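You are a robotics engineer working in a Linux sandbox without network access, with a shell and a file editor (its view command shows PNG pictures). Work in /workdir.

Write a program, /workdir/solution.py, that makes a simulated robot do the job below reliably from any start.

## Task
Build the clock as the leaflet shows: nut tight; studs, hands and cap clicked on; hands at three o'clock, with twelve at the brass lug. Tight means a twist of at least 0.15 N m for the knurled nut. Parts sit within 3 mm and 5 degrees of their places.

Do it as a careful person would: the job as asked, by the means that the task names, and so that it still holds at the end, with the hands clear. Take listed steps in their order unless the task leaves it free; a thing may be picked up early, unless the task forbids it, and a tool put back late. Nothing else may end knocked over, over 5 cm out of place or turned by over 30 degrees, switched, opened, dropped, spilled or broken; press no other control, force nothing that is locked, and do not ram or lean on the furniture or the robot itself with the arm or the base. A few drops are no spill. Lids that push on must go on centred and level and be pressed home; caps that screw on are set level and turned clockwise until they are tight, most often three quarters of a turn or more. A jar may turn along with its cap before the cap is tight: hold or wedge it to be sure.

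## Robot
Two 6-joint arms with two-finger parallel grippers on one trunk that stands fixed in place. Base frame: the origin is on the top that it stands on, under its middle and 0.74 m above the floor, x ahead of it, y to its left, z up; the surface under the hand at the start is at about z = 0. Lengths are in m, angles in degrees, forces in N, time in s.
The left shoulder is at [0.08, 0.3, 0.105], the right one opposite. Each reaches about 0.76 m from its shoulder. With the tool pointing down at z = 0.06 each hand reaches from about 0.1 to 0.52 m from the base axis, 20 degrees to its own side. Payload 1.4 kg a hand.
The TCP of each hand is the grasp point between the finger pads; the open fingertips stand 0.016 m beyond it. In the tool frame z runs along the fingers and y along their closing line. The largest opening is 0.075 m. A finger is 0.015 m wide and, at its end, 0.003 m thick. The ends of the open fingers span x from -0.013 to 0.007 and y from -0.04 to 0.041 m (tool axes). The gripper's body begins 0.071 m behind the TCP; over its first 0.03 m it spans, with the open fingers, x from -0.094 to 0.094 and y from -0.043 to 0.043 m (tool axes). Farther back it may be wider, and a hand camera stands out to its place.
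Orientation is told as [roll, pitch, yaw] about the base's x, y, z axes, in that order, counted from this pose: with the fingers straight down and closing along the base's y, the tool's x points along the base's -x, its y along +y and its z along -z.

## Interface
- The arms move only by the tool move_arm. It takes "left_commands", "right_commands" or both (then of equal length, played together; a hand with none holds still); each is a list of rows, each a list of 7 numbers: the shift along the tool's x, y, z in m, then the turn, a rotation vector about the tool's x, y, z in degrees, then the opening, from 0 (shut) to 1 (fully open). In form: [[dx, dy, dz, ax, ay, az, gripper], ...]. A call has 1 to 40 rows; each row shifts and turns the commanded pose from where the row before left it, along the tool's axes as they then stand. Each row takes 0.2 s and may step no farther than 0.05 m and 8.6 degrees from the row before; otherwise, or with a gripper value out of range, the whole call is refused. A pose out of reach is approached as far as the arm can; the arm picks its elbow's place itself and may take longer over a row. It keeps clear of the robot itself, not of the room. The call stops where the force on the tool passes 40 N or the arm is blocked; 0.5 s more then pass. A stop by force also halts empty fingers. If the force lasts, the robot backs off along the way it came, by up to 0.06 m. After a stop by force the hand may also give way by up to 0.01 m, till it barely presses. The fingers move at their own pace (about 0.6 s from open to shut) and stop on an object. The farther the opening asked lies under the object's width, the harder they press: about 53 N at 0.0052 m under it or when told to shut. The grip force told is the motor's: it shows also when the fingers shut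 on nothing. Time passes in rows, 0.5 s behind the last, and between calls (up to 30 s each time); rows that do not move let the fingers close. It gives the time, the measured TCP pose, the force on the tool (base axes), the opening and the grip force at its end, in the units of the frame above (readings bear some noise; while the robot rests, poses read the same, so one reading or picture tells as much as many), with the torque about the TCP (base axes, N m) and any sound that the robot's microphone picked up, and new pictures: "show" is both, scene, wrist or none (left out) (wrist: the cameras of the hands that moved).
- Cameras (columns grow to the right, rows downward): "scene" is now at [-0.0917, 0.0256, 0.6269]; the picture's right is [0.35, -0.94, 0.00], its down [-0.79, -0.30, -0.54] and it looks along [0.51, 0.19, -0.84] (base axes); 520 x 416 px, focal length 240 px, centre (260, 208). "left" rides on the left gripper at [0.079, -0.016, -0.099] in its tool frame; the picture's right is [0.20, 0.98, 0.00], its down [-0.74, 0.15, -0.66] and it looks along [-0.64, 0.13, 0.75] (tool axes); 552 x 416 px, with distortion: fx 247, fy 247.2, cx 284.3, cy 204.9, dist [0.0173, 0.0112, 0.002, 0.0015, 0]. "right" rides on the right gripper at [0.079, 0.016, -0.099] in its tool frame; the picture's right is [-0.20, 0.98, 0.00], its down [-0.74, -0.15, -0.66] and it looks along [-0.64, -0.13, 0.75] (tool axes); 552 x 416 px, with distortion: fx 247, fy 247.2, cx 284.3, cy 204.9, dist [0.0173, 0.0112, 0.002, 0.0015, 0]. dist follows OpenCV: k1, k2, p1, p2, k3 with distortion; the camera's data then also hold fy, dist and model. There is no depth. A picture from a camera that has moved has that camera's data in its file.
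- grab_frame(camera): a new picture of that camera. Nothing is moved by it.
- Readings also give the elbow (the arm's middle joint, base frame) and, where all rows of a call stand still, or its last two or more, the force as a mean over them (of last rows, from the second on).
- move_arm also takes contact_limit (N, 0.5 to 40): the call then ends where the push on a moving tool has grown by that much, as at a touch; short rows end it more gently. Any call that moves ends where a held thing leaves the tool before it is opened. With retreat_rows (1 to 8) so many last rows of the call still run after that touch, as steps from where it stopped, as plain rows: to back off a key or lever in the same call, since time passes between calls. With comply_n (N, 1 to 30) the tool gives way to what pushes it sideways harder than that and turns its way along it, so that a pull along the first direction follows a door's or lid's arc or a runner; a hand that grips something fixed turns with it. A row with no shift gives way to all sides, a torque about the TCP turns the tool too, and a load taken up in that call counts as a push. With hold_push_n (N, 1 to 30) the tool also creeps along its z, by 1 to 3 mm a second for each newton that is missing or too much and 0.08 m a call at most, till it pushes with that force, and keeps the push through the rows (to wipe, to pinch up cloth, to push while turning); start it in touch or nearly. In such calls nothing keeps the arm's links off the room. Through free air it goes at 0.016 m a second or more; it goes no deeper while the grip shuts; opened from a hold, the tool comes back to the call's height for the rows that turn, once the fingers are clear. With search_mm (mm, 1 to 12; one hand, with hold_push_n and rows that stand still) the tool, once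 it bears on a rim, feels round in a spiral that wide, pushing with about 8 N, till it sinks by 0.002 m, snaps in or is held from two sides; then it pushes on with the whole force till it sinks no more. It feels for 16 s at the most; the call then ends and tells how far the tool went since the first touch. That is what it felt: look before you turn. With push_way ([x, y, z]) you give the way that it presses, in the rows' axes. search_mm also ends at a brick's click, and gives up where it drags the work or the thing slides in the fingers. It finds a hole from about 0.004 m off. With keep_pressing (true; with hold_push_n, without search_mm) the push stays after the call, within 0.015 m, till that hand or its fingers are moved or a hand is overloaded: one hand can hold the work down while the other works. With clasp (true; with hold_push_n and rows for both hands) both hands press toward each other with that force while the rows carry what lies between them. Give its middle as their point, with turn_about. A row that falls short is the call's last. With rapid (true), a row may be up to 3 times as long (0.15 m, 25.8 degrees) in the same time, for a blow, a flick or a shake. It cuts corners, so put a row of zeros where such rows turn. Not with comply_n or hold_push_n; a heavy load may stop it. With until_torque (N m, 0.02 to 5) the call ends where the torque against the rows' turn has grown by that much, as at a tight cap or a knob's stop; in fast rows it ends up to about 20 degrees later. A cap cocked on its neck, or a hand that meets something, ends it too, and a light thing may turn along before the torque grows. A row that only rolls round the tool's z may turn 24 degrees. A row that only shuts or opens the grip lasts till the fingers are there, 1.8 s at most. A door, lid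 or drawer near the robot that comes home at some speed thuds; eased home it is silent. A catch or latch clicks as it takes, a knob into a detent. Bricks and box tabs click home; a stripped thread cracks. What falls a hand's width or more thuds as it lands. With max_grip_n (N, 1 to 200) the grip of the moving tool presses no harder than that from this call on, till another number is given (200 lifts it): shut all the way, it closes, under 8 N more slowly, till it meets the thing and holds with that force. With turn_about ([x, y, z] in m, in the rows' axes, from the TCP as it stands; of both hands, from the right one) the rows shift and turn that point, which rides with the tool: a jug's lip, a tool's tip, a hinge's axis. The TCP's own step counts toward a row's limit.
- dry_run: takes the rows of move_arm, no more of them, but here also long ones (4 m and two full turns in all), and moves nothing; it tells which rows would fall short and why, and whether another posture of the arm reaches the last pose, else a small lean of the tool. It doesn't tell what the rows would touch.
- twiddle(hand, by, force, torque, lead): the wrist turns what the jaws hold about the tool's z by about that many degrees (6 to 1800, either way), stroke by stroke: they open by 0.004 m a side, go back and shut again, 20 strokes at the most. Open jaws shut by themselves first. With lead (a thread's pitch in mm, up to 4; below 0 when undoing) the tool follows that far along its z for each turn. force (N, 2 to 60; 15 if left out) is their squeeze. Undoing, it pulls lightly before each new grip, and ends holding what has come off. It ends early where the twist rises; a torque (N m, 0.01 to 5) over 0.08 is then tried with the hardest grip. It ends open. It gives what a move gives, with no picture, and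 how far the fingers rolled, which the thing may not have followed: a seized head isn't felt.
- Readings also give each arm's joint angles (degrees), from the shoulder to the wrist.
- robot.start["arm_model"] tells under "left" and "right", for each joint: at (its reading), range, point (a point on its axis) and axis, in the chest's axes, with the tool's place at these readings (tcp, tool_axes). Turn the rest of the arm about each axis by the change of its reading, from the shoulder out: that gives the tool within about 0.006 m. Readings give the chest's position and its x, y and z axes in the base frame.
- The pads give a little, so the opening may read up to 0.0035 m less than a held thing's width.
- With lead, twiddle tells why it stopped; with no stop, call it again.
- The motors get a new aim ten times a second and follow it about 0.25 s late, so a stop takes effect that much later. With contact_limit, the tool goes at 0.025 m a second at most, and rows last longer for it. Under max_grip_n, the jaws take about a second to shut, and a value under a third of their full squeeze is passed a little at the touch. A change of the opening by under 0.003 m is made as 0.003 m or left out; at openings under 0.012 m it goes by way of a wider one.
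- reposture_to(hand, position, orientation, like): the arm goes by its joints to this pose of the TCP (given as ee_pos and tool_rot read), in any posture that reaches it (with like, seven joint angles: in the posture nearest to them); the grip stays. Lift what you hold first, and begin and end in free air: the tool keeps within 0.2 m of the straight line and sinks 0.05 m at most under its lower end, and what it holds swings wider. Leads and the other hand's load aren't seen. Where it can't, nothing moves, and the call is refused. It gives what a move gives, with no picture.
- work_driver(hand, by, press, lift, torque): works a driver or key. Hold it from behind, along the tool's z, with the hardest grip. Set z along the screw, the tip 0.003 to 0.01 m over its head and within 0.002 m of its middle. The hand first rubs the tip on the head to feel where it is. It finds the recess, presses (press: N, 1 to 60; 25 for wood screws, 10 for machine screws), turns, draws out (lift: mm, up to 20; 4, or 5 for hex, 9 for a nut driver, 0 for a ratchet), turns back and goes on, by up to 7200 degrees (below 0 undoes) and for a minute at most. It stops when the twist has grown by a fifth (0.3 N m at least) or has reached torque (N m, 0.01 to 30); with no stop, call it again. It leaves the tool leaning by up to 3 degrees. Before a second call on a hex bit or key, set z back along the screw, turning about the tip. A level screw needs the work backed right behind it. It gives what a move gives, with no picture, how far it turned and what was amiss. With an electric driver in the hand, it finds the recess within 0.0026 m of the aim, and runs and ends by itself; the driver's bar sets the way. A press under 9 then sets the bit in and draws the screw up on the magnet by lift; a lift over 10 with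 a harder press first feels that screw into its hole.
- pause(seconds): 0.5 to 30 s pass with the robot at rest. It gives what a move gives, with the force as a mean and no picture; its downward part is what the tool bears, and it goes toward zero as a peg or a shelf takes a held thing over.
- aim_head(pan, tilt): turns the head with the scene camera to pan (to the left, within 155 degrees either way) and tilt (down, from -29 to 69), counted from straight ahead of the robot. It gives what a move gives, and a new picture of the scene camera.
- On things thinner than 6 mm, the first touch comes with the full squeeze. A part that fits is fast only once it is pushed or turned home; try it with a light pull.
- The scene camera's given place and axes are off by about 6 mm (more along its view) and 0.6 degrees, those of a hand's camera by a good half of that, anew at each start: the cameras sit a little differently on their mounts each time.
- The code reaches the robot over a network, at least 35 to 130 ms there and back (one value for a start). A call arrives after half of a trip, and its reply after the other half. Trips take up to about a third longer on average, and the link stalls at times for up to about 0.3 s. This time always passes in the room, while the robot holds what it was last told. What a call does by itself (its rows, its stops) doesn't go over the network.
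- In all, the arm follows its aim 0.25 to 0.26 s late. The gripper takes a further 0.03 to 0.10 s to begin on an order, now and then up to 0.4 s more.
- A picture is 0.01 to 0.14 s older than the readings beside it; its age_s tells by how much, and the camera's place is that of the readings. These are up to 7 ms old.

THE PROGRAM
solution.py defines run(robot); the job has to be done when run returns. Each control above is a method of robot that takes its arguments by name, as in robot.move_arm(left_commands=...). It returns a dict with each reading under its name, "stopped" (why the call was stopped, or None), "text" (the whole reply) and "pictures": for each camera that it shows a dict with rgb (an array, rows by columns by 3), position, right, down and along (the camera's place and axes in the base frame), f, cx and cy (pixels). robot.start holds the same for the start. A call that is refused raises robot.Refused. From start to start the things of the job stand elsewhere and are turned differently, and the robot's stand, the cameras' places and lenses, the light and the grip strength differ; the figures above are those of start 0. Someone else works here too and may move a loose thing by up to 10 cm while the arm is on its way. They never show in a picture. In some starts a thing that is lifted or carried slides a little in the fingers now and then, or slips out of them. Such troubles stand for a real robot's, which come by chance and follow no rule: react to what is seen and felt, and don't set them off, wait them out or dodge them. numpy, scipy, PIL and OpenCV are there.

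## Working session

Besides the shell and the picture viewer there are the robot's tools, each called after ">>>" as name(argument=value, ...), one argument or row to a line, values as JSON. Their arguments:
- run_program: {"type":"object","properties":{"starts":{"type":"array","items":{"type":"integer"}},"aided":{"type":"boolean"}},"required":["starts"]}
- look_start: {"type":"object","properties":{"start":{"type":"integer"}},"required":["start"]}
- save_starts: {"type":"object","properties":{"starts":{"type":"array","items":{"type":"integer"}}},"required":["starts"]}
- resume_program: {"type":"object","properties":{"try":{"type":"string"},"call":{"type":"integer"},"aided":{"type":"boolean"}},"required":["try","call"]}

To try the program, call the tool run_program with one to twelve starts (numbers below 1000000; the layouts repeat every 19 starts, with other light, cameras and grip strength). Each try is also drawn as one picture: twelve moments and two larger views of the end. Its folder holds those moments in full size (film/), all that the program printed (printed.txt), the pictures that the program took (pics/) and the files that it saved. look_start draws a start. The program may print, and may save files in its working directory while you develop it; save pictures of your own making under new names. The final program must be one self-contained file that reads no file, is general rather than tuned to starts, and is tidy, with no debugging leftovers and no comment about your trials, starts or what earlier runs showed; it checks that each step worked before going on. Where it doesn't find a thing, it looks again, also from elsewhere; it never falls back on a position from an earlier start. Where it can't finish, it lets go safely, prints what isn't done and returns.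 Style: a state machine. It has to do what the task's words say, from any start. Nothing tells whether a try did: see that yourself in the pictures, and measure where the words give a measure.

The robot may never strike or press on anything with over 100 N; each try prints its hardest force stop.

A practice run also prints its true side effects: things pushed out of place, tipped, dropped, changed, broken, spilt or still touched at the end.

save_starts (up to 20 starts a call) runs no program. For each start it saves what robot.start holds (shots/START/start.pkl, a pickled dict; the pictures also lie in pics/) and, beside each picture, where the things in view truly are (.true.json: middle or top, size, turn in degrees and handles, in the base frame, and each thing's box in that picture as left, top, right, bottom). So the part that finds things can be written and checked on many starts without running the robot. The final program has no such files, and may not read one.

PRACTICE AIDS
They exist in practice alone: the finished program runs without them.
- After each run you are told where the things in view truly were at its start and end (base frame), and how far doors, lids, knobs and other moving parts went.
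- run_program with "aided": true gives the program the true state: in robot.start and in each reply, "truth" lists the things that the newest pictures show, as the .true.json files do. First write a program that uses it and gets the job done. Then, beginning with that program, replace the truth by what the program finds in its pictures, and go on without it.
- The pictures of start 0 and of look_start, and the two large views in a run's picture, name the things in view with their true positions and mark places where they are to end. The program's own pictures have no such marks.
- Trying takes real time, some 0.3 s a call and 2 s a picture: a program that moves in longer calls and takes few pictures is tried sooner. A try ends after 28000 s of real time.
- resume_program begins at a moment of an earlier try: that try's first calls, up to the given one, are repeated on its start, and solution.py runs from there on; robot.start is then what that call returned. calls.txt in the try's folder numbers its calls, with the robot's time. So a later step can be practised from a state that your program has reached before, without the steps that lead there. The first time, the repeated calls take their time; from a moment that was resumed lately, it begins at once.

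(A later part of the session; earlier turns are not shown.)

```bash
cd /workdir && cat src/d_arm.py
```

```text
# ---------------------------------------------------------------- the arms and their calibration

POSE_UNITS = np.array([MM, MM, MM, DEG, DEG, DEG])
FULL_OPENING = 0.075


class Setback(Exception):
    """A step has not worked out; the message tells what was seen or felt."""


def upright(tip, yaw, lean=0.0):
    """The tool pose with the fingertips at tip, the camera looking along yaw, the fingers leaning that way."""
    return frame(tip) @ turn(z=yaw) @ turn(y=-lean) @ frame(axes=TOOL_DOWN) @ shift(z=-FINGERTIP * MM)


def sideways(tip, yaw, dip, side):
    """The tool pose with one finger above the other, pointing along yaw and down by dip."""
    return upright(tip, yaw, np.pi / 2 - dip) @ turn(z=side * np.pi / 2)


def level(yaw):
    return np.array([np.cos(yaw), np.sin(yaw), 0.0])


def tip_of(tool):
    return carry(tool, (0, 0, FINGERTIP * MM))


class Arm:
    """One arm. Poses are true poses: `errors` holds what is known of how its readings are off
    (six joint offsets, a shift of the whole arm, and the shift and turn of its camera's mount)."""

    ERROR_SPREAD = np.r_[np.array([0.6, 0.7, 0.7, 3, 3, 3]) * DEG, [4 * MM] * 6, [0.4 * DEG] * 3]
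    STIFFNESS = np.array([80, 80, 80, 10, 10, 10])
    WRIST = np.array([-44, 0, -166]) * MM
    HULL = np.array([(-12, 0, -25, 24), (-25, 0, -55, 34), (-30, 0, -85, 40), (-60, 0, -85, 40), (-44, 0, -130, 38),
                     (-44, 0, -170, 45), (30, 0, -110, 25), (80, 0, -105, 30)]) * MM

    def __init__(self, robot, side):
        self.robot, self.side, self.reply = robot, side, robot.start
        model, chest = robot.start['arm_model'][side], np.array(robot.start['chest position'])
        self.real = [i for i, axis in enumerate(model['axis']) if norm(axis) > 0.5]
        self.first = np.radians(model['at'])[self.real]
        self.limits = np.radians(model['range'])[self.real]
        self.pivots = np.array(model['point'])[self.real] + chest
        self.axes = np.array([np.array(model['axis'][i]) / norm(model['axis'][i]) for i in self.real])
        self.first_tool = frame(np.array(model['tcp']) + chest, square_up(model['tool_axes']))
        self.mount = inverse(self.read_tool()) @ Picture(robot.start['pictures'][side]).pose
        self.errors = np.zeros(15)
        self.aim = self.read_tool()
        self.trim = np.zeros(6)
        self.grip = 1.0
        self.joints = self.first
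        self._note(robot.start)

    # -- kinematics

    def _links(self, joints):
        axes, place = np.eye(3), np.zeros(3)
        pivots, directions = np.empty((6, 3)), np.empty((6, 3))
        for i in range(6):
            pivots[i], directions[i] = axes @ self.pivots[i] + place, axes @ self.axes[i]
            axes = axes @ rotation(self.axes[i] * (joints[i] - self.first[i]))
            place = pivots[i] - axes @ self.pivots[i]
        return frame(place, axes) @ self.first_tool, pivots, directions

    def chain(self, joints):
        """The tool pose at these joint angles, and the Jacobian."""
        tool, pivots, directions = self._links(joints)
        return tool, np.vstack([np.cross(directions, tool[:3, 3] - pivots).T, directions.T])

    def hull(self, joints):
        """Balls (x, y, z, radius) that fill the hand, then the forearm, then the upper arm."""
        tool, pivots, _ = self._links(joints)
        links = np.vstack([np.linspace(pivots[3], pivots[2], 6), np.linspace(pivots[2], pivots[1], 6)])
        return np.vstack([np.c_[carry(tool, self.HULL[:, :3]), self.HULL[:, 3]], np.c_[links, [0.045] * 12]])

    def unchain(self, tool, joints):
        """Joint angles near the given ones that give this tool pose, or None."""
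        for _ in range(25):
            now, jacobian = self.chain(joints)
            miss = np.r_[tool[:3, 3] - now[:3, 3], rotation_vector(tool @ now.T)]
            if np.abs(miss).max() < 2e-5:
                return joints
            step = jacobian.T @ np.linalg.solve(jacobian @ jacobian.T + 1e-6 * np.eye(6), miss)
            joints = joints + step * min(1, 0.4 / np.abs(step).max())
        return None

    def _offsets(self, joints, errors):
        """Joint offsets, with the wrist's sag under the gripper's weight, and the arm's shift."""
        tool, jacobian = self.chain(joints)
        lever = -(jacobian[2] + np.cross(jacobian[3:].T, tool[:3, :3] @ (-0.044, 0, -0.1))[:, 2])
        sag = np.array([0, 0, 0, 0.1, 0.05, 0]) * lever
        drift = self.chain(self.first + errors[:6])[0][:3, 3] - self.first_tool[:3, 3]
        return errors[:6] + sag, errors[6:9] - drift

    def tool_at(self, joints, errors=None):
        offsets, moved = self._offsets(joints, self.errors if errors is None else errors)
        return frame(moved) @ self.chain(joints + offsets)[0]

    def camera_at(self, joints, errors):
        return self.tool_at(joints, errors) @ nudge(np.eye(4), errors[9:]) @ self.mount

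    def solve(self, tool, seed=None):
        """The joint readings at which the tool truly has this pose, or None."""
        joints = self.joints if seed is None else seed
        for _ in range(2):
            offsets, moved = self._offsets(joints, self.errors)
            joints = self.unchain(frame(-moved) @ tool, joints + offsets)
            if joints is None:
                return None
            joints = joints - offsets
        return joints

    def margin(self, joints):
        """How far the joints are from their nearest limit."""
        if joints is None:
            return -np.pi
        return float(np.minimum(joints - self.limits[:, 0], self.limits[:, 1] - joints).min())

    def bearing(self, point):
        return float(np.arctan2(point[1] - self.pivots[0, 1], point[0] - self.pivots[0, 0]))

    def posture(self, tool):
        """The joint readings for a pose, with the elbow up."""
        bearing = self.bearing(carry(tool, self.WRIST))
        local = rotation((0, 0, -bearing)) @ tool[:3, :3]
        pitch, swerve = np.arctan2(local[0, 2], local[2, 2]) % (2 * np.pi), np.arcsin(np.clip(local[1, 2], -1, 1))
        roll = heading(rotation((swerve, 0, 0)) @ rotation((0, -pitch, 0)) @ local)
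        seed = np.array([bearing, 0.5, 1.6, pitch - 2.1, np.pi / 2 - swerve, roll])
        if abs(roll) > self.limits[5, 1] + 5 * DEG:
            return None
        return self.solve(tool, seed)

    # -- readings

    def read_tool(self):
        angles = Rotation.from_euler('xyz', self.reply[self.side + '_tool_rot'], degrees=True)
        return frame(self.reply[self.side + '_ee_pos'], angles.as_matrix() @ TOOL_DOWN)

    def _note(self, reply):
        self.reply = reply
        rough = np.radians(reply[self.side + '_joint angles'])[self.real]
        exact = self.unchain(self.read_tool(), rough)
        self.joints = rough if exact is None else exact

    @property
    def tool(self):
        return self.tool_at(self.joints)

    @property
    def opening(self):
        return self.reply[self.side + '_opening']

    def look(self):
        reply = self.robot.grab_frame(camera=self.side)
        picture = Picture(reply['pictures'][self.side])
        picture.joints, picture.pose = self.joints, self.camera_at(self.joints, self.errors)
        picture.cover = [carry(self.tool, piece) for piece in gripper_shape(self.opening)]
        return picture

    # -- moving

    def run(self, aims, rest=1, **options):
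        """Send the arm through these poses of its readings. Tells whether it went all the way."""
        rows, last = [], self.aim
        for aim in aims:
            step = difference(last, aim)
            pieces = int(max(norm(step[:3]) / 0.045, norm(step[3:]) / (8.3 * DEG))) + 1
            for piece in range(1, pieces + 1):
                rows.append(nudge(last, step * piece / pieces))
            last = aim
        rows += [last] * rest
        for first in range(0, len(rows), 40):
            commands = []
            for row in rows[first:first + 40]:
                step = difference(self.aim, row)
                commands.append([*map(float, step[:3]), *map(float, np.degrees(step[3:])), self.grip])
                self.aim = row
            self._note(self.robot.move_arm(**{self.side + '_commands': commands}, **options))
            if self.reply['stopped'] or 'out of reach' in self.reply['text']:
                self.aim = self.read_tool()
                return False
        if 'hold_push_n' in options:
            self.aim = self.read_tool()
        return True

    def order(self, tool, push=0.0):
        """What to command for a pose; with push, so that the soft joints press straight down there."""
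        joints = self.solve(tool)
        if self.margin(joints) < 0:
            raise Setback('the %s hand cannot reach the place' % self.side)
        force = np.array([0, 0, -push])
        load = self.chain(joints)[1].T @ np.r_[force, np.cross(tip_of(tool) - tool[:3, 3], force)]
        return self.chain(joints + self.trim + load / self.STIFFNESS)[0]

    def glide(self, *tools, pace=0.02, push=0.0, **options):
        """Go straight from pose to pose; the push comes on with the last of them."""
        aims = [self.aim]
        for goal in [self.order(tool) for tool in tools] + ([self.order(tools[-1], push)] if push else []):
            start, step = aims[-1], difference(aims[-1], goal)
            count = int(max(norm(step[:3]) / pace, norm(step[3:]) / (6 * DEG))) + 1
            aims += [nudge(start, step * i / count) for i in range(1, count + 1)]
        return self.run(aims[1:], **options)

    def swing(self, joints, **options):
        """Go to a posture by way of the joints, and no lower than the straight line."""
        start, ends = self.joints, (self.chain(self.joints)[0], self.chain(joints)[0])
        step = difference(*ends)
        count = int(max(norm(step[:3]) / 0.022, np.abs(joints - start).max() / (5.5 * DEG))) + 2
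        aims, self.trim = [], np.zeros(6)
        for share in np.arange(1, count + 1) / count:
            share = share - 0.6 * np.sin(2 * np.pi * share) / (2 * np.pi)
            between = start + (joints - start) * share
            aim = self.chain(between)[0]
            raised = shift(z=max(0, ends[0][2, 3] * (1 - share) + ends[1][2, 3] * share - aim[2, 3])) @ aim
            aims.append(raised if self.margin(self.unchain(raised, between)) > 2 * DEG else aim)
        return self.run(aims, **options)

    def correct(self, tool, gain=0.7):
        """Allow from now on for how far the joints' friction has left the tool from this pose."""
        self.trim = np.clip(self.trim + gain * (self.solve(tool) - self.joints), -1.5 * DEG, 1.5 * DEG)

    def lower(self, tool, heights=(12, 7, 3, 0)):
        """Come down to a pose in steps (mm above it), correcting on the way."""
        for height in heights:
            stop = shift(z=height * MM) @ tool
            self.glide(stop, pace=0.01, rest=0)
            self.correct(stop)

    def set_grip(self, width, **options):
        self.grip = float(np.clip(width / FULL_OPENING, 0, 1))
        return self.run([], rest=3, **options)


class Calibration:
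    """A Kalman filter over both arms' errors and the places of the things that stand still."""

    def __init__(self, arms):
        self.arms = {arm.side: (arm, slice(15 * i, 15 * i + 15)) for i, arm in enumerate(arms)}
        self.state = np.zeros(30)
        self.doubt = np.diag(np.tile(Arm.ERROR_SPREAD, 2) ** 2)
        self.marks = {}

    def add_mark(self, name, pose):
        """Start, or start again, to follow a thing that lies flat on the table."""
        if name not in self.marks:
            self.marks[name] = slice(len(self.state), len(self.state) + 3)
            self.state, self.doubt = np.pad(self.state, (0, 3)), np.pad(self.doubt, (0, 3))
        at = self.marks[name]
        self.state[at] = *pose[:2, 3], heading(pose)
        self.doubt[at], self.doubt[:, at] = 0, 0
        self.doubt[at, at] = np.diag([15 * MM, 15 * MM, 4 * DEG]) ** 2

    def mark(self, name, state=None):
        x, y, yaw = (self.state if state is None else state)[self.marks[name]]
        return shift(x, y) @ turn(z=yaw)

    def _update(self, misfit, noise):
        state = self.state
        for _ in range(2):
            now = misfit(state)
            rates = np.array([misfit(state + 1e-5 * unit) - now for unit in np.eye(len(state))]).T / 1e-5
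            spread = rates @ self.doubt @ rates.T + noise
            gain = self.doubt @ rates.T @ np.linalg.inv(spread)
            surprise = now + rates @ (self.state - state)
            state = self.state - gain @ surprise
        if surprise @ np.linalg.solve(spread, surprise) > 60:
            return False
        self.state, self.doubt = state, self.doubt - gain @ spread @ gain.T
        for arm, at in self.arms.values():
            arm.errors = self.state[at].copy()
        return True

    def saw_mark(self, arm, name, picture, fit):
        at, seen = self.arms[arm.side][1], inverse(picture.pose) @ fit.pose
        noise = np.linalg.inv(fit.weight + np.eye(6)) + np.diag(([0.5, 0.5, 0.3, 0.15, 0.15, 0.2] * POSE_UNITS) ** 2)
        return self._update(lambda state: difference(self.mark(name, state),
                                                     arm.camera_at(picture.joints, state[at]) @ seen), noise)

    def saw_fingers(self, arm, picture, fit):
        at, seen = self.arms[arm.side][1], inverse(picture.pose) @ fit.pose
        noise = 2 * np.linalg.inv(fit.weight[:3, :3] + np.eye(3)) + np.eye(3) * (0.15 * MM) ** 2
        return self._update(lambda state: (nudge(np.eye(4), state[at][9:]) @ arm.mount @ seen)[:3, 3], noise)
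```

```bash
cd /workdir && cat src/e_rig.py
```

```text
# ---------------------------------------------------------------- the work bench and the arms' skills

UP = np.array([0, 0, 1.0])
UNSURE = np.array([10, 10, 6, 2, 2, 3]) * POSE_UNITS
KNOWN = np.array([5, 5, 3, 0.8, 0.8, 2]) * POSE_UNITS
LYING = np.array([5, 5, 0.3, 0.1, 0.1, 5]) * POSE_UNITS


def spiral(pitch, count):
    """Evenly spread places round a middle, the nearest first."""
    index = np.arange(count)
    return pitch * 0.55 * np.sqrt(index)[:, None] * np.c_[np.cos(2.4 * index), np.sin(2.4 * index)]


class Rig:
    """Both arms, their calibration, and what is known of the things on the table."""

    def __init__(self, robot):
        self.robot = robot
        self.left, self.right = Arm(robot, 'left'), Arm(robot, 'right')
        self.calibration = Calibration([self.left, self.right])
        self.places = {}
        self.fitted = []

    @property
    def case(self):
        return self.calibration.mark('case')

    def other(self, arm):
        return self.right if arm is self.left else self.left

    # -- keeping clear

    def obstacles(self, without=()):
        """Upright cylinders (x, y, radius, top) round the things on the table."""
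        shapes = {'case': [(0, 0, 73, 42), (95, 0, 30, 9)], 'face': [(0, 0, 86, 39)],
                  'board': [(0, 0, 88, 28)] + [(x, y, 30, 28) for x in (-66, 66) for y in (-58, 58)],
                  'movement': [(-4, 0, 43, 17), (0, 0, 6, 54)]}
        if 'movement' in self.fitted:
            shapes['case'].append((0, 0, 12, 68))
        if 'face' in self.fitted:
            shapes['case'].append((0, 0, 86, 47))
        if 'hour hand' in self.fitted:
            shapes['case'] += [(30, 0, 40, 62), (0, -20, 24, 54)]
        found = []
        for name, pose in {**self.places, 'case': self.case}.items():
            if name in shapes and name not in without and name not in self.fitted:
                found += [(*carry(pose, (x * MM, y * MM, 0))[:2], radius * MM, top * MM)
                          for x, y, radius, top in shapes[name]]
        return np.array(found).reshape(-1, 4)

    def clearance(self, arm, joints, without=()):
        """How far the hand and forearm keep from the table, the things on it and the robot itself."""
        hull = arm.hull(joints)
        hand, moving = hull[:len(arm.HULL)], hull[:len(arm.HULL) + 4]
        fixed = [(0, 0, 0.05, 1)] + [(*each.pivots[0, :2], 0.065, 0.15) for each in (self.left, self.right)]
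        posts = np.vstack([self.obstacles(without), fixed])
        across = np.linalg.norm(moving[:, None, :2] - posts[:, :2], axis=2) - posts[:, 2]
        gaps = np.hypot(np.maximum(across, 0), np.maximum(moving[:, 2:3] - posts[:, 3], 0)) - moving[:, 3:]
        upper = hull[-5:]
        own = np.linalg.norm(hand[:, None, :3] - upper[:, :3], axis=2) - hand[:, 3:] - upper[:, 3]
        return min(gaps.min(), own.min(), (moving[1:, 2] - moving[1:, 3]).min())

    def free(self, arm, tool, without=(), margin=4 * DEG, gap=0.005):
        joints = arm.posture(tool)
        return arm.margin(joints) > margin and self.clearance(arm, joints, without) > gap

    def aloft(self, arm, tool, height):
        """A posture with the fingertips straight above where they are at this pose, leaning out if it is far."""
        tip = tip_of(tool)
        for lean in np.arange(0, 46, 5) * DEG:
            tilt = turn(*(-lean * level(arm.bearing(tip) + np.pi / 2)))
            joints = arm.posture(frame((*tip[:2], max(height, tip[2]))) @ tilt @ frame(-tip) @ tool)
            if arm.margin(joints) > 3 * DEG:
                return joints
        raise Setback('the %s hand cannot get above the place' % arm.side)

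    def travel(self, arm, tool, hang=0.0):
        """Go to a pose, just high enough over what lies on the way."""
        goal = self.aloft(arm, tool, 0)
        way = np.array([tip_of(arm.tool_at(joints)) for joints in np.linspace(arm.joints, goal, 14)])
        posts = self.obstacles()
        near = (np.linalg.norm(way[:, None, :2] - posts[:, :2], axis=2) < posts[:, 2] + 0.07).any(0)
        height = posts[near, 3].max(initial=0.02) + hang + 0.016
        stops = [self.aloft(arm, arm.tool, height)] * int(way[0, 2] < height - 0.004)
        stops += [self.aloft(arm, tool, height)] * int(way[-1, 2] < height - 0.004) + [goal]
        for joints in stops:
            if not arm.swing(joints, rest=int(joints is goal)):
                raise Setback('the %s hand was stopped on its way' % arm.side)

    def park(self, arm):
        yaw = (70 if arm is self.left else -10) * DEG
        goal = upright(arm.pivots[0] * [1, 1, 0] + 0.25 * level(yaw) + 0.13 * UP, yaw)
        if norm(arm.tool[:3, 3] - goal[:3, 3]) > 0.03:
            self.travel(arm, goal)

    def view(self, arm, point, height, turned=0.0, back=0.0):
        """Look at a point from fingertips at this height, the camera turned about it from the arm's bearing."""
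        self.park(self.other(arm))
        for extra in np.array([0, 30, -30, 60, -60, 90, -90, 120, -120]) * DEG:
            yaw = arm.bearing(point) + turned + extra
            tool = upright((*(point[:2] - back * level(yaw)[:2]), height), yaw)
            try:
                joints = self.aloft(arm, tool, 0)
            except Setback:
                continue
            if self.clearance(arm, joints) > 0.01:
                self.travel(arm, tool)
                return arm.look()
        raise Setback('the %s hand cannot look at the place' % arm.side)

    # -- calibration

    def see_fingers(self, arm):
        picture = arm.look()
        picture.cover = [carry(arm.tool, piece) for piece in gripper_shape(arm.opening, tips=False)]
        fit = fit_model(picture, fingertips(arm.opening), arm.tool, [4, 4, 4, 0.05, 0.05, 0.05] * POSE_UNITS, reach=16)
        return fit.quality > 0.75 and self.calibration.saw_fingers(arm, picture, fit)

    def see_mark(self, arm, picture, name, model, first=False):
        guess = self.calibration.mark(name)
        if first:
            fit = max((fit_model(picture, model, guess @ turn(z=yaw * DEG), UNSURE, reach=45)
                       for yaw in (-7, -3.5, 0, 3.5, 7)), key=lambda fit: fit.quality)
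        else:
            fit = fit_model(picture, model, guess, KNOWN, reach=12)
        log('mark', arm.side, name, fit.quality, difference(guess, fit.pose) / POSE_UNITS)
        return fit.quality > 0.55 and self.calibration.saw_mark(arm, name, picture, fit)

    def calibrate(self, arm, name, model):
        """Look at a thing that stands still from several sides, to learn how the arm's readings are off."""
        seen = 0
        for turned, height, back in ((0, 0.1, 0), (70, 0.08, 0.02), (-70, 0.08, 0.02), (0, 0.065, 0.02)):
            picture = self.view(arm, self.calibration.mark(name)[:3, 3], height, turned * DEG, back)
            seen += self.see_mark(arm, picture, name, model, first=not seen)
        return seen >= 3

    # -- setting a held part in

    def feel_in(self, arm, held, seat, mouth, sink, pitch, tries=14):
        """Peck round the expected place until the held part sinks past the mouth (mm above its seat)."""
        def tool(offset, height):
            return seat @ shift(*offset, height * MM) @ inverse(held)

        arm.lower(tool((0, 0), mouth + 3), (9, 4, 0))
        for offset in spiral(pitch * MM, tries):
            arm.glide(tool(offset, mouth + 4), tool(offset, mouth + 2), pace=0.006, rest=0)
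            arm.correct(tool(offset, mouth + 2), 0.5)
            before = pp(inverse(seat) @ arm.tool @ held)
            arm.glide(tool(offset, mouth - sink - 2), pace=0.003)
            now = inverse(seat) @ arm.tool @ held
            log('peck', offset / MM, before, '->', pp(now))
            if now[2, 3] < (mouth - sink + 1.5) * MM:
                return offset
        return None
```

```bash
cd /workdir && cat dev/x5.py dev/rec.py dev/build.sh
```

```text
RESUME = None
def relay_spot(rig):
    X, Y = np.meshgrid(np.arange(0.12, 0.45, 0.005), np.arange(-0.2, 0.2, 0.005)); o = rig.obstacles()
    cl = (np.hypot(X[..., None] - o[:, 0], Y[..., None] - o[:, 1]) - o[:, 2]).min(-1)
    ok = (np.hypot(X - .06, Y - .3) < .41) & (np.hypot(X - .06, Y + .3) < .44)
    k = np.where(ok, np.minimum(cl, 0.07) + 0.15 * np.minimum(np.hypot(X, Y), 0.25), -1); j = np.unravel_index(k.argmax(), k.shape)
    log('spot', X[j], Y[j], cl[j]); return np.array([X[j], Y[j], 0])
def setup(robot):
    rig = Rig(robot); L, R, cal = rig.left, rig.right, rig.calibration
    rig.see_fingers(L); rig.see_fingers(R)
    cal.add_mark('case', true_pose('clock case') @ turn(z=90 * DEG) @ shift(-0.02)); cal.add_mark('board', true_pose('peg board'))
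    rig.places = dict(board=cal.mark('board'), face=true_pose('poured clock face') @ turn(z=90 * DEG), movement=true_pose('clock movement') @ turn(z=90 * DEG) @ shift(0.004))
    rig.calibrate(R, 'board', BOARD); rig.calibrate(L, 'case', CASE)
    rig.places['board'] = cal.mark('board')
    for a in (L, R): log('errors', a.errors / np.r_[[DEG] * 6, [MM] * 6, [DEG] * 3])
    return rig
def relay_movement(rig):
    L, R = rig.left, rig.right; m = rig.places['movement']; spot = relay_spot(rig); best = None
    for lean in (0, 10, 20, 28):
        for roll in sorted(range(-90, 91, 15), key=abs):
            g = upright((0, 0, 0.021), R.bearing(m[:3, 3]) + roll * DEG - heading(m), lean * DEG)
            if not (rig.free(R, m @ g, ['movement'], gap=0.012) and rig.free(R, shift(z=0.035) @ m @ g, ['movement'])): continue
            for h in (0, -30, 20, -60, -90, -120):
                put = frame(spot) @ turn(z=h * DEG)
                if rig.free(R, put @ g, ['movement']) and rig.free(L, upright(spot, h * DEG), ['movement']): best = g, put; break
            if best: break
        if best: break
    log('plan', lean, roll, h); g, put = best
    rig.park(L); rig.travel(R, shift(z=0.04) @ m @ g)
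    f = fit_model(R.look(), MOVEMENT, m, LYING * 2, reach=25); log('movement', f.quality, pp(f.pose), truth('clock movement')); m = f.pose
    R.grip = 0.4; R.lower(m @ g, (8, 0)); R.set_grip(0); state(R, 'grip'); del rig.places['movement']
    rig.travel(R, shift(z=0.01) @ put @ g, 0.021)
    R.glide(shift(z=-0.003) @ put @ g, pace=0.004); state(R, 'touch')
    R.set_grip(0.035); R.glide(shift(z=0.04) @ put @ g); R.grip = 1.0; rig.places['movement'] = put; rig.park(R)
def fit_movement(rig):
    L = rig.left; m = rig.places['movement']; g = upright((-0.004, 0, 0.005), 0)
    rig.travel(L, shift(z=0.05) @ m @ g)
    f = fit_model(L.look(), MOVEMENT, m, LYING, reach=25); m = f.pose; log('movement', f.quality, pp(m), truth('clock movement'))
    L.lower(m @ g, (16, 6, 0)); L.set_grip(0); state(L, 'grip')
    f = fit_model(L.look(), MOVEMENT, m, LYING, reach=5); held = inverse(L.tool) @ f.pose; log(f.quality, pp(held)); del rig.places['movement']
    seat = rig.case @ shift(z=FLOOR * MM)
    rig.travel(L, shift(z=0.025) @ seat @ inverse(held), 0.005)
    p = L.look(); f = fit_model(p, MOVEMENT, L.tool @ held, [2, 2, 0.3, 0.3, 0.3, 1] * POSE_UNITS, reach=5, ground='floor'); log(f.quality, difference(L.tool @ held, f.pose) / POSE_UNITS); held = inverse(L.tool) @ f.pose
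    c = fit_model(p, CASE + untraced(placed(MOVEMENT, inverse(rig.case) @ f.pose)), rig.case, KNOWN, reach=5); log('case', c.quality, difference(rig.case, c.pose) / POSE_UNITS)
    seat = rig.case @ shift(*difference(rig.case, c.pose)[:2], FLOOR * MM) @ turn(z=difference(rig.case, c.pose)[5])
    o = rig.feel_in(L, held, seat, 9, 6, 0.9)
    L.glide(seat @ shift(*o, -0.003) @ inverse(held), pace=0.004); log(pp(inverse(seat) @ L.tool @ held))
    L.set_grip(0.068); L.glide(shift(z=0.06) @ L.tool); L.grip = 1.0
    p = L.look(); log(truth('clock movement'), truth('clock case')); rig.fitted.append('movement')
def see_face(rig):
    L = rig.left; f = rig.places['face']
    p = rig.view(L, f[:3, 3], 0.09, back=0.01)
    fit = max((fit_model(p, FACE, f @ turn(z=a * DEG), LYING, reach=15) for a in (-6, -3, 0, 3, 6)), key=lambda f: f.quality)
    log('face', fit.quality, pp(fit.pose), truth('poured clock face')); rig.places['face'] = fit.pose
def plan_face(rig, arms):
    face, plans = rig.places['face'], []
    turned = wrap(heading(rig.case) - heading(face), np.pi / 2)
    for arm in arms:
        for side in (1, -1):
            puts = [y for y in np.arange(-120, 141, 5) * DEG if rig.free(arm, sideways(rig.case[:3, 3] + 0.061 * UP - 0.065 * level(y), y, 7 * DEG, side), ['case', 'face'], 3 * DEG, 0.003)]
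            for y in np.arange(-120, 141, 5) * DEG:
                if not puts: break
                put = min(puts, key=lambda p: abs(p - y - turned)); off = abs(put - y - turned)
                if off > 40 * DEG: continue
                for dip in (12, 17, 22, 26, 30):
                    if rig.free(arm, sideways(face[:3, 3] + 0.002 * UP - 0.067 * level(y), y, dip * DEG, side), ['face']):
                        plans.append((dip + off / DEG + 10 * (off > 3 * DEG), arm.side, side, y, dip * DEG, y + turned if off < 3 * DEG else put)); break
    plans.sort(); log('plans', [(round(p[0]), p[1], p[2], *np.degrees(p[3:]).round()) for p in plans[:6]])
    return plans[0][1:]
def carry_face(rig, arms):
    name, side, yaw, dip, put = plan_face(rig, arms); A = getattr(rig, name); W = rig.other(A); face = rig.places['face']
    rig.park(W)
    pinch = sideways(face[:3, 3] + 0.002 * UP - 0.067 * level(yaw), yaw, dip, side); before = pinch @ shift(z=-0.035)
    A.grip = 0.032 / FULL_OPENING
    A.swing(rig.aloft(A, A.tool, 0.15)); A.swing(A.posture(shift(z=0.10) @ before))
    A.glide(before); A.correct(before); A.glide(pinch, pace=0.008); state(A, 'at rim'); log(difference(pinch, A.tool) / POSE_UNITS); A.look()
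    A.glide(shift(z=0.010) @ pinch, rest=0); A.grip = 0.0
    A.glide(frame(0.008 * level(yaw) + 0.085 * UP) @ pinch, pace=0.008); state(A, 'lifted'); A.look(); log(truth('poured clock face'), truth('drying puck'))
    tip = tip_of(pinch); A.swing(A.posture(sideways((*tip[:2], 0.11), yaw, 7 * DEG, side)))
    held = inverse(sideways((0, 0, 0), yaw, 0, side)) @ frame(0.066 * level(yaw) - 0.004 * UP) @ turn(z=heading(face))
    hover = sideways(rig.case[:3, 3] + 0.10 * UP - 0.066 * level(put), put, 7 * DEG, side); del rig.places['face']
    A.swing(A.posture(hover)); state(A, 'hover')
    c = rig.case[:3, 3]; y = W.bearing(c); W.grip = 1.0
    W.swing(rig.aloft(W, upright(c - 0.04 * level(y), y), 0.145))
    p = W.look(); g = A.tool @ held
    fit = max((fit_model(p, FACE, g @ turn(z=a * DEG), UNSURE, reach=25) for a in (-6, -3, 0, 3, 6)), key=lambda f: f.quality)
    log('face', fit.quality, difference(g, fit.pose) / POSE_UNITS, pp(fit.pose), truth('poured clock face')); held = inverse(A.tool) @ fit.pose
    rig.held = held; rig.put = put; rig.holder = name; checkpoint(rig, 'face held')
def place_face(rig):
    A = getattr(rig, rig.holder); W = rig.other(A); held = rig.held; put = rig.put
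    now = A.tool @ held; yaw = heading(now); yaw = heading(rig.case) if abs(wrap(yaw - heading(rig.case))) < 8 * DEG else yaw
    def goal(z, dip=6): return frame(rig.case[:3, 3] + z * MM * UP) @ turn(*(dip * DEG * level(put + np.pi / 2))) @ turn(z=yaw)
    A.lower(goal(70) @ inverse(held), (10, 4, 0))
    for z in (66, 58, 54):
        p = W.look(); g = A.tool @ held; fit = fit_model(p, FACE, g, [2, 2, 1, 1, 1, 2] * POSE_UNITS, reach=5)
        log('face', fit.quality, difference(g, fit.pose) / POSE_UNITS, pp(inverse(rig.case) @ fit.pose), truth('poured clock face')); held = inverse(A.tool) @ fit.pose
        A.lower(goal(z) @ inverse(held), (0,))
    A.glide(goal(46) @ inverse(held), pace=0.003); log(pp(inverse(rig.case) @ A.tool @ held)); W.look(); log(truth('poured clock face'))
    checkpoint(rig, 'face on sleeve')
    A.set_grip(0.03); W.look(); log(truth('poured clock face'))
    A.glide(frame(-0.035 * level(put) - 0.002 * UP) @ A.tool, pace=0.005); W.look(); log(truth('poured clock face'))
    A.glide(shift(z=0.09) @ A.tool); checkpoint(rig, 'face released')
def run(robot):
    rig = setup(robot); relay_movement(rig); fit_movement(rig); checkpoint(rig, 'movement in'); see_face(rig); checkpoint(rig, 'face seen')
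    carry_face(rig, [rig.right]); place_face(rig)

# ---- development recorder
import pickle, traceback, os
np.set_printoptions(suppress=True, linewidth=200, precision=2)
_LOG, _CALLS, _FITS, _MOVES = [], [], [], []
_BASE = [0]
def ncall(): return _BASE[0] + len(_CALLS)
def log(*a):
    _LOG.append('[%d] ' % ncall() + ' '.join(('%.2f' % x) if isinstance(x, float) else str(x) for x in a))
def pp(pose):
    return '%s %s' % ((pose[:3, 3] / MM).round(1), Rotation.from_matrix(pose[:3, :3]).as_euler('xyz', degrees=True).round(1))
def true_pose(name, i=0):
    t = ROBOT.truth[name][i]
    return frame(np.r_[t['centre'][:2], t['foot_top_z'][0]]) @ turn(z=t['yaw'] * DEG)
def truth(name):
    return [(t['centre'], t['yaw'], t['tilt'], t['foot_top_z']) for t in ROBOT.truth.get(name, [])]
def state(arm, tag=''):
    r = arm.reply; s = arm.side
    log(tag, s, 'tip', (tip_of(arm.tool) / MM).round(1), 'F', r[s + '_force'], 'T', r[s + '_ft_torque'], 'open %.1f' % (r[s + '_opening'] / MM), r[s + '_finger_force'])
class Recorder:
    def __init__(self, robot):
        self._r = robot; self.start = robot.start; self.Refused = robot.Refused; self.truth = {}; self._see(robot.start)
    def _see(self, reply):
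        names = {}
        for t in reply.get('truth') or []: names.setdefault(t['name'], []).append(t)
        self.truth.update(names)
    def __getattr__(self, name):
        def call(**kw):
            reply = getattr(self._r, name)(**kw); self._see(reply)
            slim = {k: v for k, v in reply.items() if k != 'pictures'}
            slim['pictures'] = {c: {k: v for k, v in p.items() if k != 'rgb'} for c, p in (reply.get('pictures') or {}).items()}
            _CALLS.append((name, kw, slim))
            extra = [l for l in reply.get('text', '').split('\n') if l and not l.startswith(('time_s', 'left_', 'right_', 'chest', 'head pan', 'stopped: None', 'left joints allow', 'right joints allow'))]
            if extra and name not in ('grab_frame', 'aim_head'): log('  ~', name, ' | '.join(extra)[:330])
            return reply
        return call
_fit_model = fit_model
def fit_model(picture, solids, guess, spread, *a, **k):
    fit = _fit_model(picture, solids, guess, spread, *a, **k)
    _FITS.append(dict(call=picture.call, pose=picture.pose, cover=[c.astype(np.float32) for c in picture.cover] , solids=solids, guess=guess, spread=spread, a=a, k=k, fit=fit))
    return fit
_init = Picture.__init__
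def _new_init(self, data):
    _init(self, data); self.call = ncall()
Picture.__init__ = _new_init
_LOOKS = {}
_arm_look = Arm.look
def _new_look(self):
    p = _arm_look(self); _LOOKS[ncall()] = dict(pose=p.pose, cover=[c.astype(np.float32) for c in p.cover], tool=self.tool, opening=self.opening); return p
Arm.look = _new_look
def checkpoint(rig, tag=''):
    d = dict(call=ncall(), truth=ROBOT.truth, cal={k: v for k, v in rig.calibration.__dict__.items() if k != 'arms'},
             arms=[{k: v for k, v in a.__dict__.items() if k != 'robot'} for a in (rig.left, rig.right)],
             rig={k: v for k, v in rig.__dict__.items() if k not in ('robot', 'left', 'right', 'calibration') and not callable(v)})
    for a in d['arms']: a['reply'] = {k: v for k, v in a['reply'].items() if k != 'pictures'}
    pickle.dump(d, open('ck_%d.pkl' % ncall(), 'wb')); log('=== checkpoint', tag)
def restore(cls, robot, path):
    d = pickle.load(open(path, 'rb')); _BASE[0] = d['call']; ROBOT.truth = {**d['truth'], **ROBOT.truth}
    rig = cls.__new__(cls); rig.__dict__.update(d['rig']); rig.robot = robot
    rig.left, rig.right = arms = [Arm.__new__(Arm) for _ in range(2)]
    for a, x in zip(arms, d['arms']): a.__dict__.update(x); a.robot = robot
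    rig.calibration = Calibration(arms); rig.calibration.__dict__.update(d['cal'])
    return rig
_run = run
def run(robot):
    global ROBOT
    ROBOT = Recorder(robot)
    try: _run(ROBOT)
    except Exception: log(traceback.format_exc()); print(traceback.format_exc()[-600:])
    open('log.txt', 'w').write('\n'.join(_LOG) + '\n')
    seen = {}
    for f in _FITS: f['fit'] = tuple(f['fit']); f['solids'] = seen.setdefault(id(f['solids']), (f['solids'], [tuple(s) for s in f['solids']]))[1]
    pickle.dump(dict(base=_BASE[0], calls=_CALLS, fits=_FITS, looks=_LOOKS, start={k: v for k, v in robot.start.items() if k != 'pictures'}), open('rec.pkl', 'wb'))
#!/bin/bash
# usage: build.sh extra.py...   -> solution.py = src/*.py + extras
cd /workdir; cat src/*.py "$@" > solution.py; python -c "import ast;ast.parse(open('/workdir/solution.py').read())"
```

```bash
cd /workdir && cat dev/core.py dev/show.py dev/layouts.py; ls runs/011_start11 runs/011_start11/film; cat runs/011_start11/log.txt | cut -c1-260
```

```text
import sys,pickle,json,glob,os
sys.path.insert(0,'/workdir/dev')
def _load(*names):
    for n in names: exec(compile(open(f'/workdir/src/{n}.py').read(),f'/workdir/src/{n}.py','exec'),globals())
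_load(*sorted(os.path.basename(f)[:-3] for f in glob.glob('/workdir/src/*.py')))
np.set_printoptions(suppress=True,linewidth=200,precision=4)
from base import rpy2R, R2rpy, Kin as OldKin
def save(name,im): cv2.imwrite('/workdir/pics/'+name,np.ascontiguousarray(np.clip(im,0,255).astype(np.uint8)[...,::-1]))
def grid(ims,cols):
    ims=list(ims); h=max(i.shape[0] for i in ims); w=max(i.shape[1] for i in ims)
    ims=[cv2.copyMakeBorder(i,0,h-i.shape[0],0,w-i.shape[1],0) for i in ims]
    while len(ims)%cols: ims.append(np.zeros_like(ims[0]))
    return np.vstack([np.hstack(ims[i:i+cols]) for i in range(0,len(ims),cols)])
def logs(run): return pickle.load(open(f'/workdir/runs/{run}/log.pkl','rb'))
def shots(d,side,tag):
    for e in d['L' if side=='left' else 'R']:
        if e.get('tag')==tag and side in e['rep']['pictures']:
            r=e['rep']; c=Picture(r['pictures'][side]); c.rep=r; c.side=side
            c.tool=frame(r[side+'_ee_pos'],rpy2R(r[side+'_tool_rot'])); c.q=np.radians(r[side+'_joint angles'])[[0,1,3,4,5,6]]; c.opening=r[side+'_opening']
            yield c
def overlay(pic,items,scale=3,box=None,pad=15,rot=True,ground='table'):
    "items: list of (solids,pose)"
    im=cv2.resize(np.clip(pic.rgb*1.15,0,255).astype(np.uint8),None,fx=scale,fy=scale,interpolation=cv2.INTER_CUBIC); allp=[]
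    for solids,pose in items:
        e=visible_edges(pic,solids,pose,ground)
        if e is None: continue
        o,pl=edge_offsets(pic,e,e.pixels,1); allp.append(e.pixels)
        for u,oo,p in zip(e.pixels,o,pl):
            col=(0,255,255) if abs(oo)<0.6 and p>0.4 else (255,255,0) if abs(oo)<1.2 and p>0.4 else (255,0,255)
            cv2.circle(im,tuple(np.round(((u+.5)*scale-.5)*16).astype(int)),12,col,-1,cv2.LINE_AA,4)
    if box is None and allp:
        a=np.concatenate(allp); box=np.r_[a.min(0)-pad,a.max(0)+pad]
    if box is not None:
        b=(np.maximum(box,0)*scale).astype(int); im=im[b[1]:b[3],b[0]:b[2]]
    return np.ascontiguousarray(im[::-1,::-1] if rot else im)
def topview(pic,pose,z,half,res=0.0003):
    n=int(half/res); a=-np.arange(-n,n+1)*res
    X,Y=np.meshgrid(a,a,indexing='ij')
    return pic.sample(pic.project(carry(pose,np.stack([X,Y,np.full_like(X,z)],-1))))
def carry(pose, points): return np.asarray(points, float)[...,:3] @ pose[:3, :3].T + pose[:3, 3]
def calib(model,P,free,views,spread,iters=4,window=1.5,ground='table',verbose=True):
    "views: list of [pic,pose,(prior pose)]; model(P,pic)->solids"
    P=dict(P); spread=np.asarray(spread,float)
    for it in range(iters):
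        H=np.eye(len(free))*0.02; g=np.zeros(len(free)); Q=[]
        for v in views:
            p=v[0]; S=model(P,p)
            f=fit_model(p,S,v[2] if len(v)>2 else v[1],spread,ground=ground); v[1]=f.pose; Q.append(f.quality)
            D=[model({**P,k:P[k]+0.01},p) for k in free]
            S2=[s._replace(corners=np.hstack([s.corners]+[(d[i].corners-s.corners)/0.01 for d in D])) for i,s in enumerate(S)]
            e=visible_edges(p,S2,f.pose,ground)
            if e is None: continue
            o,pl=edge_offsets(p,e,e.pixels,window); X=e.points[:,:3]
            J=[(p.project(carry(nudge(f.pose,0.01*u*spread),X))-e.pixels)/0.01 for u in np.eye(6)]
            J+=[(p.project(carry(f.pose,X+0.01*e.points[:,3+3*k:6+3*k]))-e.pixels)/0.01 for k in range(len(free))]
            J=np.einsum('nk,jnk->nj',e.normals,np.array(J)); w=pl**2/(1+(o/(0.6*window))**2)**2
            A=J.T*w@J; b=J.T@(w*o); A[:6,:6]+=np.eye(6)
            if len(v)>2: b[:6]-=difference(v[2],f.pose)/spread
            K=A[6:,:6]@np.linalg.inv(A[:6,:6]); H+=A[6:,6:]-K@A[:6,6:]; g+=b[6:]-K@b[:6]
        dx=np.linalg.solve(H,g)
        for k,x in zip(free,dx): P[k]+=float(np.clip(x*1.3,-1.5,1.5))
        if verbose and (it==iters-1 or it==0): print('q',np.mean(Q).round(3),np.min(Q).round(2),{k:round(P[k],2) for k in free})
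    return P
def paints(views,model,names=None):
    acc={}
    for v in views:
        p=v[0]; S=model(p); lab=np.zeros((p.height,p.width),np.uint8)
        for n,s in enumerate(S,1): fill(lab,silhouette(p,carry(v[1],s.corners),np.ptp(s.corners[:,2])==0)[1],n)
        if p.cover: lab[cover_mask(p)]=255
        for n,s in enumerate(S,1):
            m=cv2.erode((lab==n).astype(np.uint8),np.ones((3,3)))>0
            if m.sum()>3: acc.setdefault(s.paint,[]).append(np.median(p.rgb[m],0))
    for k,a in acc.items(): print(k,np.percentile(a,[10,50,90],axis=0).round().astype(int).tolist())
RUN5=['005_start0','005_start7','005_start1','005_start3','005_start9','005_start13']
class FakeRobot:
    def __init__(s,i=0): s.start=pickle.load(open(f'/workdir/shots/{i}/start.pkl','rb'))
class Rec:
    def __init__(s,run):
        s.dir=sorted(glob.glob(f'/workdir/runs/{run}*'))[0]; d=pickle.load(open(s.dir+'/rec.pkl','rb')); s.calls=d['calls']; s.fits=d['fits']; s.start=d['start']; s.moves=d.get('moves'); s.looks=d.get('looks',{}); s.base=d.get('base',0); s.calls=[('',{},{'pictures':{}})]*s.base+s.calls
        files=sorted((f for f in glob.glob(s.dir+'/pics/*.png') if not os.path.basename(f).startswith('000')),key=lambda f:(int(os.path.basename(f).split('_')[0]),f))
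        n=sum(len(c[2]['pictures']) for c in s.calls); files=files[len(files)-n:]
        s.file={}; k=0
        for i,(n,kw,r) in enumerate(s.calls,1):
            for c in sorted(r['pictures']):
                s.file[i]=files[k]; k+=1
    def pic(s,call):
        d=dict(list(s.calls[call-1][2]['pictures'].values())[-1]); d['rgb']=cv2.imread(s.file[call])[...,::-1]; p=Picture(d); p.call=call; p.rep=s.calls[call-1][2]; p.side=list(p.rep['pictures'])[-1]
        if call in s.looks: p.pose=s.looks[call]['pose']; p.cover=s.looks[call]['cover']; p.tool=s.looks[call]['tool']
        for f in s.fits:
            if f['call']==call: p.pose=f['pose']; p.cover=f['cover']; break
        return p
    def at(s,call):
        out=[]
        for f in s.fits:
            if f['call']==call: out.append(dict(f,solids=[Solid(*x) for x in f['solids']],fit=Fit(*f['fit'])))
        return out
    def show(s,call,scale=2.5,which=None,**k):
        p=s.pic(call); fs=s.at(call)
        if which is not None: fs=[fs[i] for i in which]
        im=overlay(p,[(f['solids'],f['fit'].pose) for f in fs],scale,**k); cv2.putText(im,str(call),(4,14),0,0.5,(255,255,0),1); return im
    def truth(s,call,name):
        return [t for t in s.calls[call-1][2].get('truth') or [] if t['name']==name]
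from core import *
import argparse
a=argparse.ArgumentParser(); a.add_argument('run'); a.add_argument('calls',type=int,nargs='+'); a.add_argument('-c',type=int,default=3); a.add_argument('-s',type=float,default=2.5); a.add_argument('-b',type=int,nargs=4); a.add_argument('-n',action='store_true'); a.add_argument('-w',type=int,nargs='+'); a.add_argument('-p',type=int,default=15)
a=a.parse_args(); r=Rec(a.run)
save('a.png',grid([r.show(c,a.s,[] if a.n else a.w,box=None if a.b is None else np.array(a.b),pad=a.p) for c in a.calls],a.c))
import json,numpy as np
def layout(i):
    d={}
    for c in ['scene','left','right']:
        for t in json.load(open(f'/workdir/shots/{i}/pics/000_{c}.true.json'))['things']:
            d.setdefault(t['name'],t)
    return d
runs/011_start11:
calls.txt
ck_56.pkl
ck_59.pkl
ck_72.pkl
ck_83.pkl
ck_88.pkl
film
film.png
log.txt
pics
printed.txt
rec.pkl
solution.py

runs/011_start11/film:
00_0s.png
01_18s.png
02_30s.png
03_51s.png
04_62s.png
05_75s.png
06_83s.png
07_96s.png
08_109s.png
09_130s.png
10_148s.png
11_160s.png
[5] mark right board 0.91 [ 4.54 -3.66  2.65 -2.22 -0.11  0.73]
[7] mark right board 0.87 [ 0.57  0.84 -0.1   0.08 -0.53  0.02]
[9] mark right board 0.96 [ 1.08  0.73 -0.85  0.34 -0.02 -0.34]
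[11] mark right board 0.88 [-0.39 -0.47  0.22  0.1  -0.08 -0.03]
[14] mark left case 0.82 [  1.17 -11.33   0.75  -2.39  -1.86   2.39]
[16] mark left case 0.80 [ 1.74  1.51 -0.26 -0.02 -0.1   0.25]
[18] mark left case 0.82 [-0.58  1.63 -0.2   1.05 -0.37  0.22]
[20] mark left case 0.82 [ 0.82  0.37 -0.47 -0.08 -0.14  0.11]
[20] errors [ 0.02  0.22 -0.2   2.57  1.1  -2.21 -0.05  0.1   0.42  1.54  2.28  1.61 -0.29  0.22 -0.28]
[20] errors [-0.01  0.13  0.1  -2.    0.23 -0.53 -0.05 -0.12 -2.45 -1.7  -2.43 -0.88  0.24 -0.25 -0.03]
[20] spot 0.23 0.06 0.07
[20] plan 28 -30 -90
[24] movement 0.93 [497.6   8.9  -0.4] [  0.1   0.  116. ] [([0.5, 0.004, 0.027], 25.0, 0, [0.0, 0.053])]
[27] grip right tip [498.2   8.7  19.4] F [-0.3, -0.6, -0.1] T [0.02, 0.01, -0.02] open 8.3 54.40
[31] touch right tip [226.6  60.5  22.6] F [1.3, 0.4, 3.5] T [-0.11, -0.09, -0.01] open 8.3 54.20
[38] movement 0.96 [228.2  52.7   0. ] [ -0.    0.  -94.4] [([0.228, 0.061, 0.027], 175.0, 0, [0.0, 0.053])]
[42] grip left tip [228.4  57.2   3.3] F [0.8, -0.4, -0.4] T [-0.01, 0.0, 0.01] open 55.1 53.80
[43] 0.94 [-4.   0.2 18.4] [-179.9    0.3  179.7]
[47] 0.86 [ 0.14 -0.05 -0.08  0.   -0.05 -0.11]
[47] case 0.82 [ 0.45 -0.01 -0.14 -0.04  0.01  0.04]
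[52] peck [0. 0.] [ 0.  -0.1 10.6] [-0.1 -0.1  0.2] -> [ 0.  -0.1  0.8] [-0.1 -0.1  0.2]
[53] [ 0.3 -0.1 -0.6] [-0.2 -0.3  0.2]
[56] [([0.333, 0.15, 0.037], -90.0, 0, [0.01, 0.063])] [([0.357, 0.15, 0.021], -90.0, 0, [0.0, 0.041])]
[56] === checkpoint movement in
[59] face 0.98 [386.6 368.5  29.8] [ 0.   0.  -8.7] [([0.387, 0.367, 0.034], -99.0, 0, [0.03, 0.038])]
[59] === checkpoint face seen
[59] plans [(13, 'right', 1, np.float64(20.0), np.float64(12.0), np.float64(29.0)), (18, 'right', 1, np.float64(25.0), np.float64(17.0), np.float64(34.0)), (27, 'right', -1, np.float64(35.0), np.float64(26.0), np.float64(44.0)), (27, 'right', -1, np.float64(40
[64] at rim right tip [322.8 344.8  31.7] F [-0.8, -2.3, 0.3] T [0.03, -0.01, -0.02] open 32.5 0.00
[64] [-0.48 -0.33 -0.95 -0.19  0.19  0.2 ]
[67] lifted right tip [327.7 346.6  90.5] F [-0.5, 0.6, -1.7] T [-0.03, 0.1, -0.01] open 7.5 54.00
[68] [([0.391, 0.369, 0.069], -99.0, 14, [0.036, 0.102])] [([0.388, 0.368, 0.015], -119.0, 0, [0.0, 0.03])]
[70] hover right tip [279.6 114.2  84.2] F [0.6, 1.8, -2.7] T [-0.06, 0.07, -0.02] open 7.3 54.50
[72] face 0.92 [ 6.15  3.22 -1.06 -0.19  0.14  0.5 ] [341.9 148.6  67.7] [-6.5  7.1  0.8] [([0.341, 0.152, 0.072], -89.0, 10, [0.049, 0.096])]
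[72] === checkpoint face held
[76] face 0.90 [ 2.04 -0.97  0.93  0.12 -0.08 -0.09] [ 2.2 -2.6 66.3] [-3.5  5.4 -0.3] [([0.339, 0.149, 0.071], -90.0, 6, [0.054, 0.088])]
[78] face 0.91 [ 0.44 -0.31 -0.01  0.    0.17 -0.12] [ 0.  -1.8 62.6] [-3.7  5.5 -0.4] [([0.337, 0.15, 0.067], -90.0, 6, [0.05, 0.085])]
[80] face 0.92 [ 0.17  0.35  0.13 -0.05 -0.1   0.12] [-0.1  0.1 56.5] [-3.1  5.4 -0.1] [([0.337, 0.151, 0.061], -90.0, 6, [0.045, 0.078])]
[82] [ 0.4  0.3 45.8] [-2.9  5.3 -0.1]
[83] [([0.337, 0.152, 0.05], -90.0, 6, [0.035, 0.066])]
[83] === checkpoint face on sleeve
[85] [([0.337, 0.151, 0.04], -90.0, 8, [0.019, 0.061])]
[87] [([0.336, 0.149, 0.03], -90.0, 0, [0.026, 0.034])]
[88] === checkpoint face released
```

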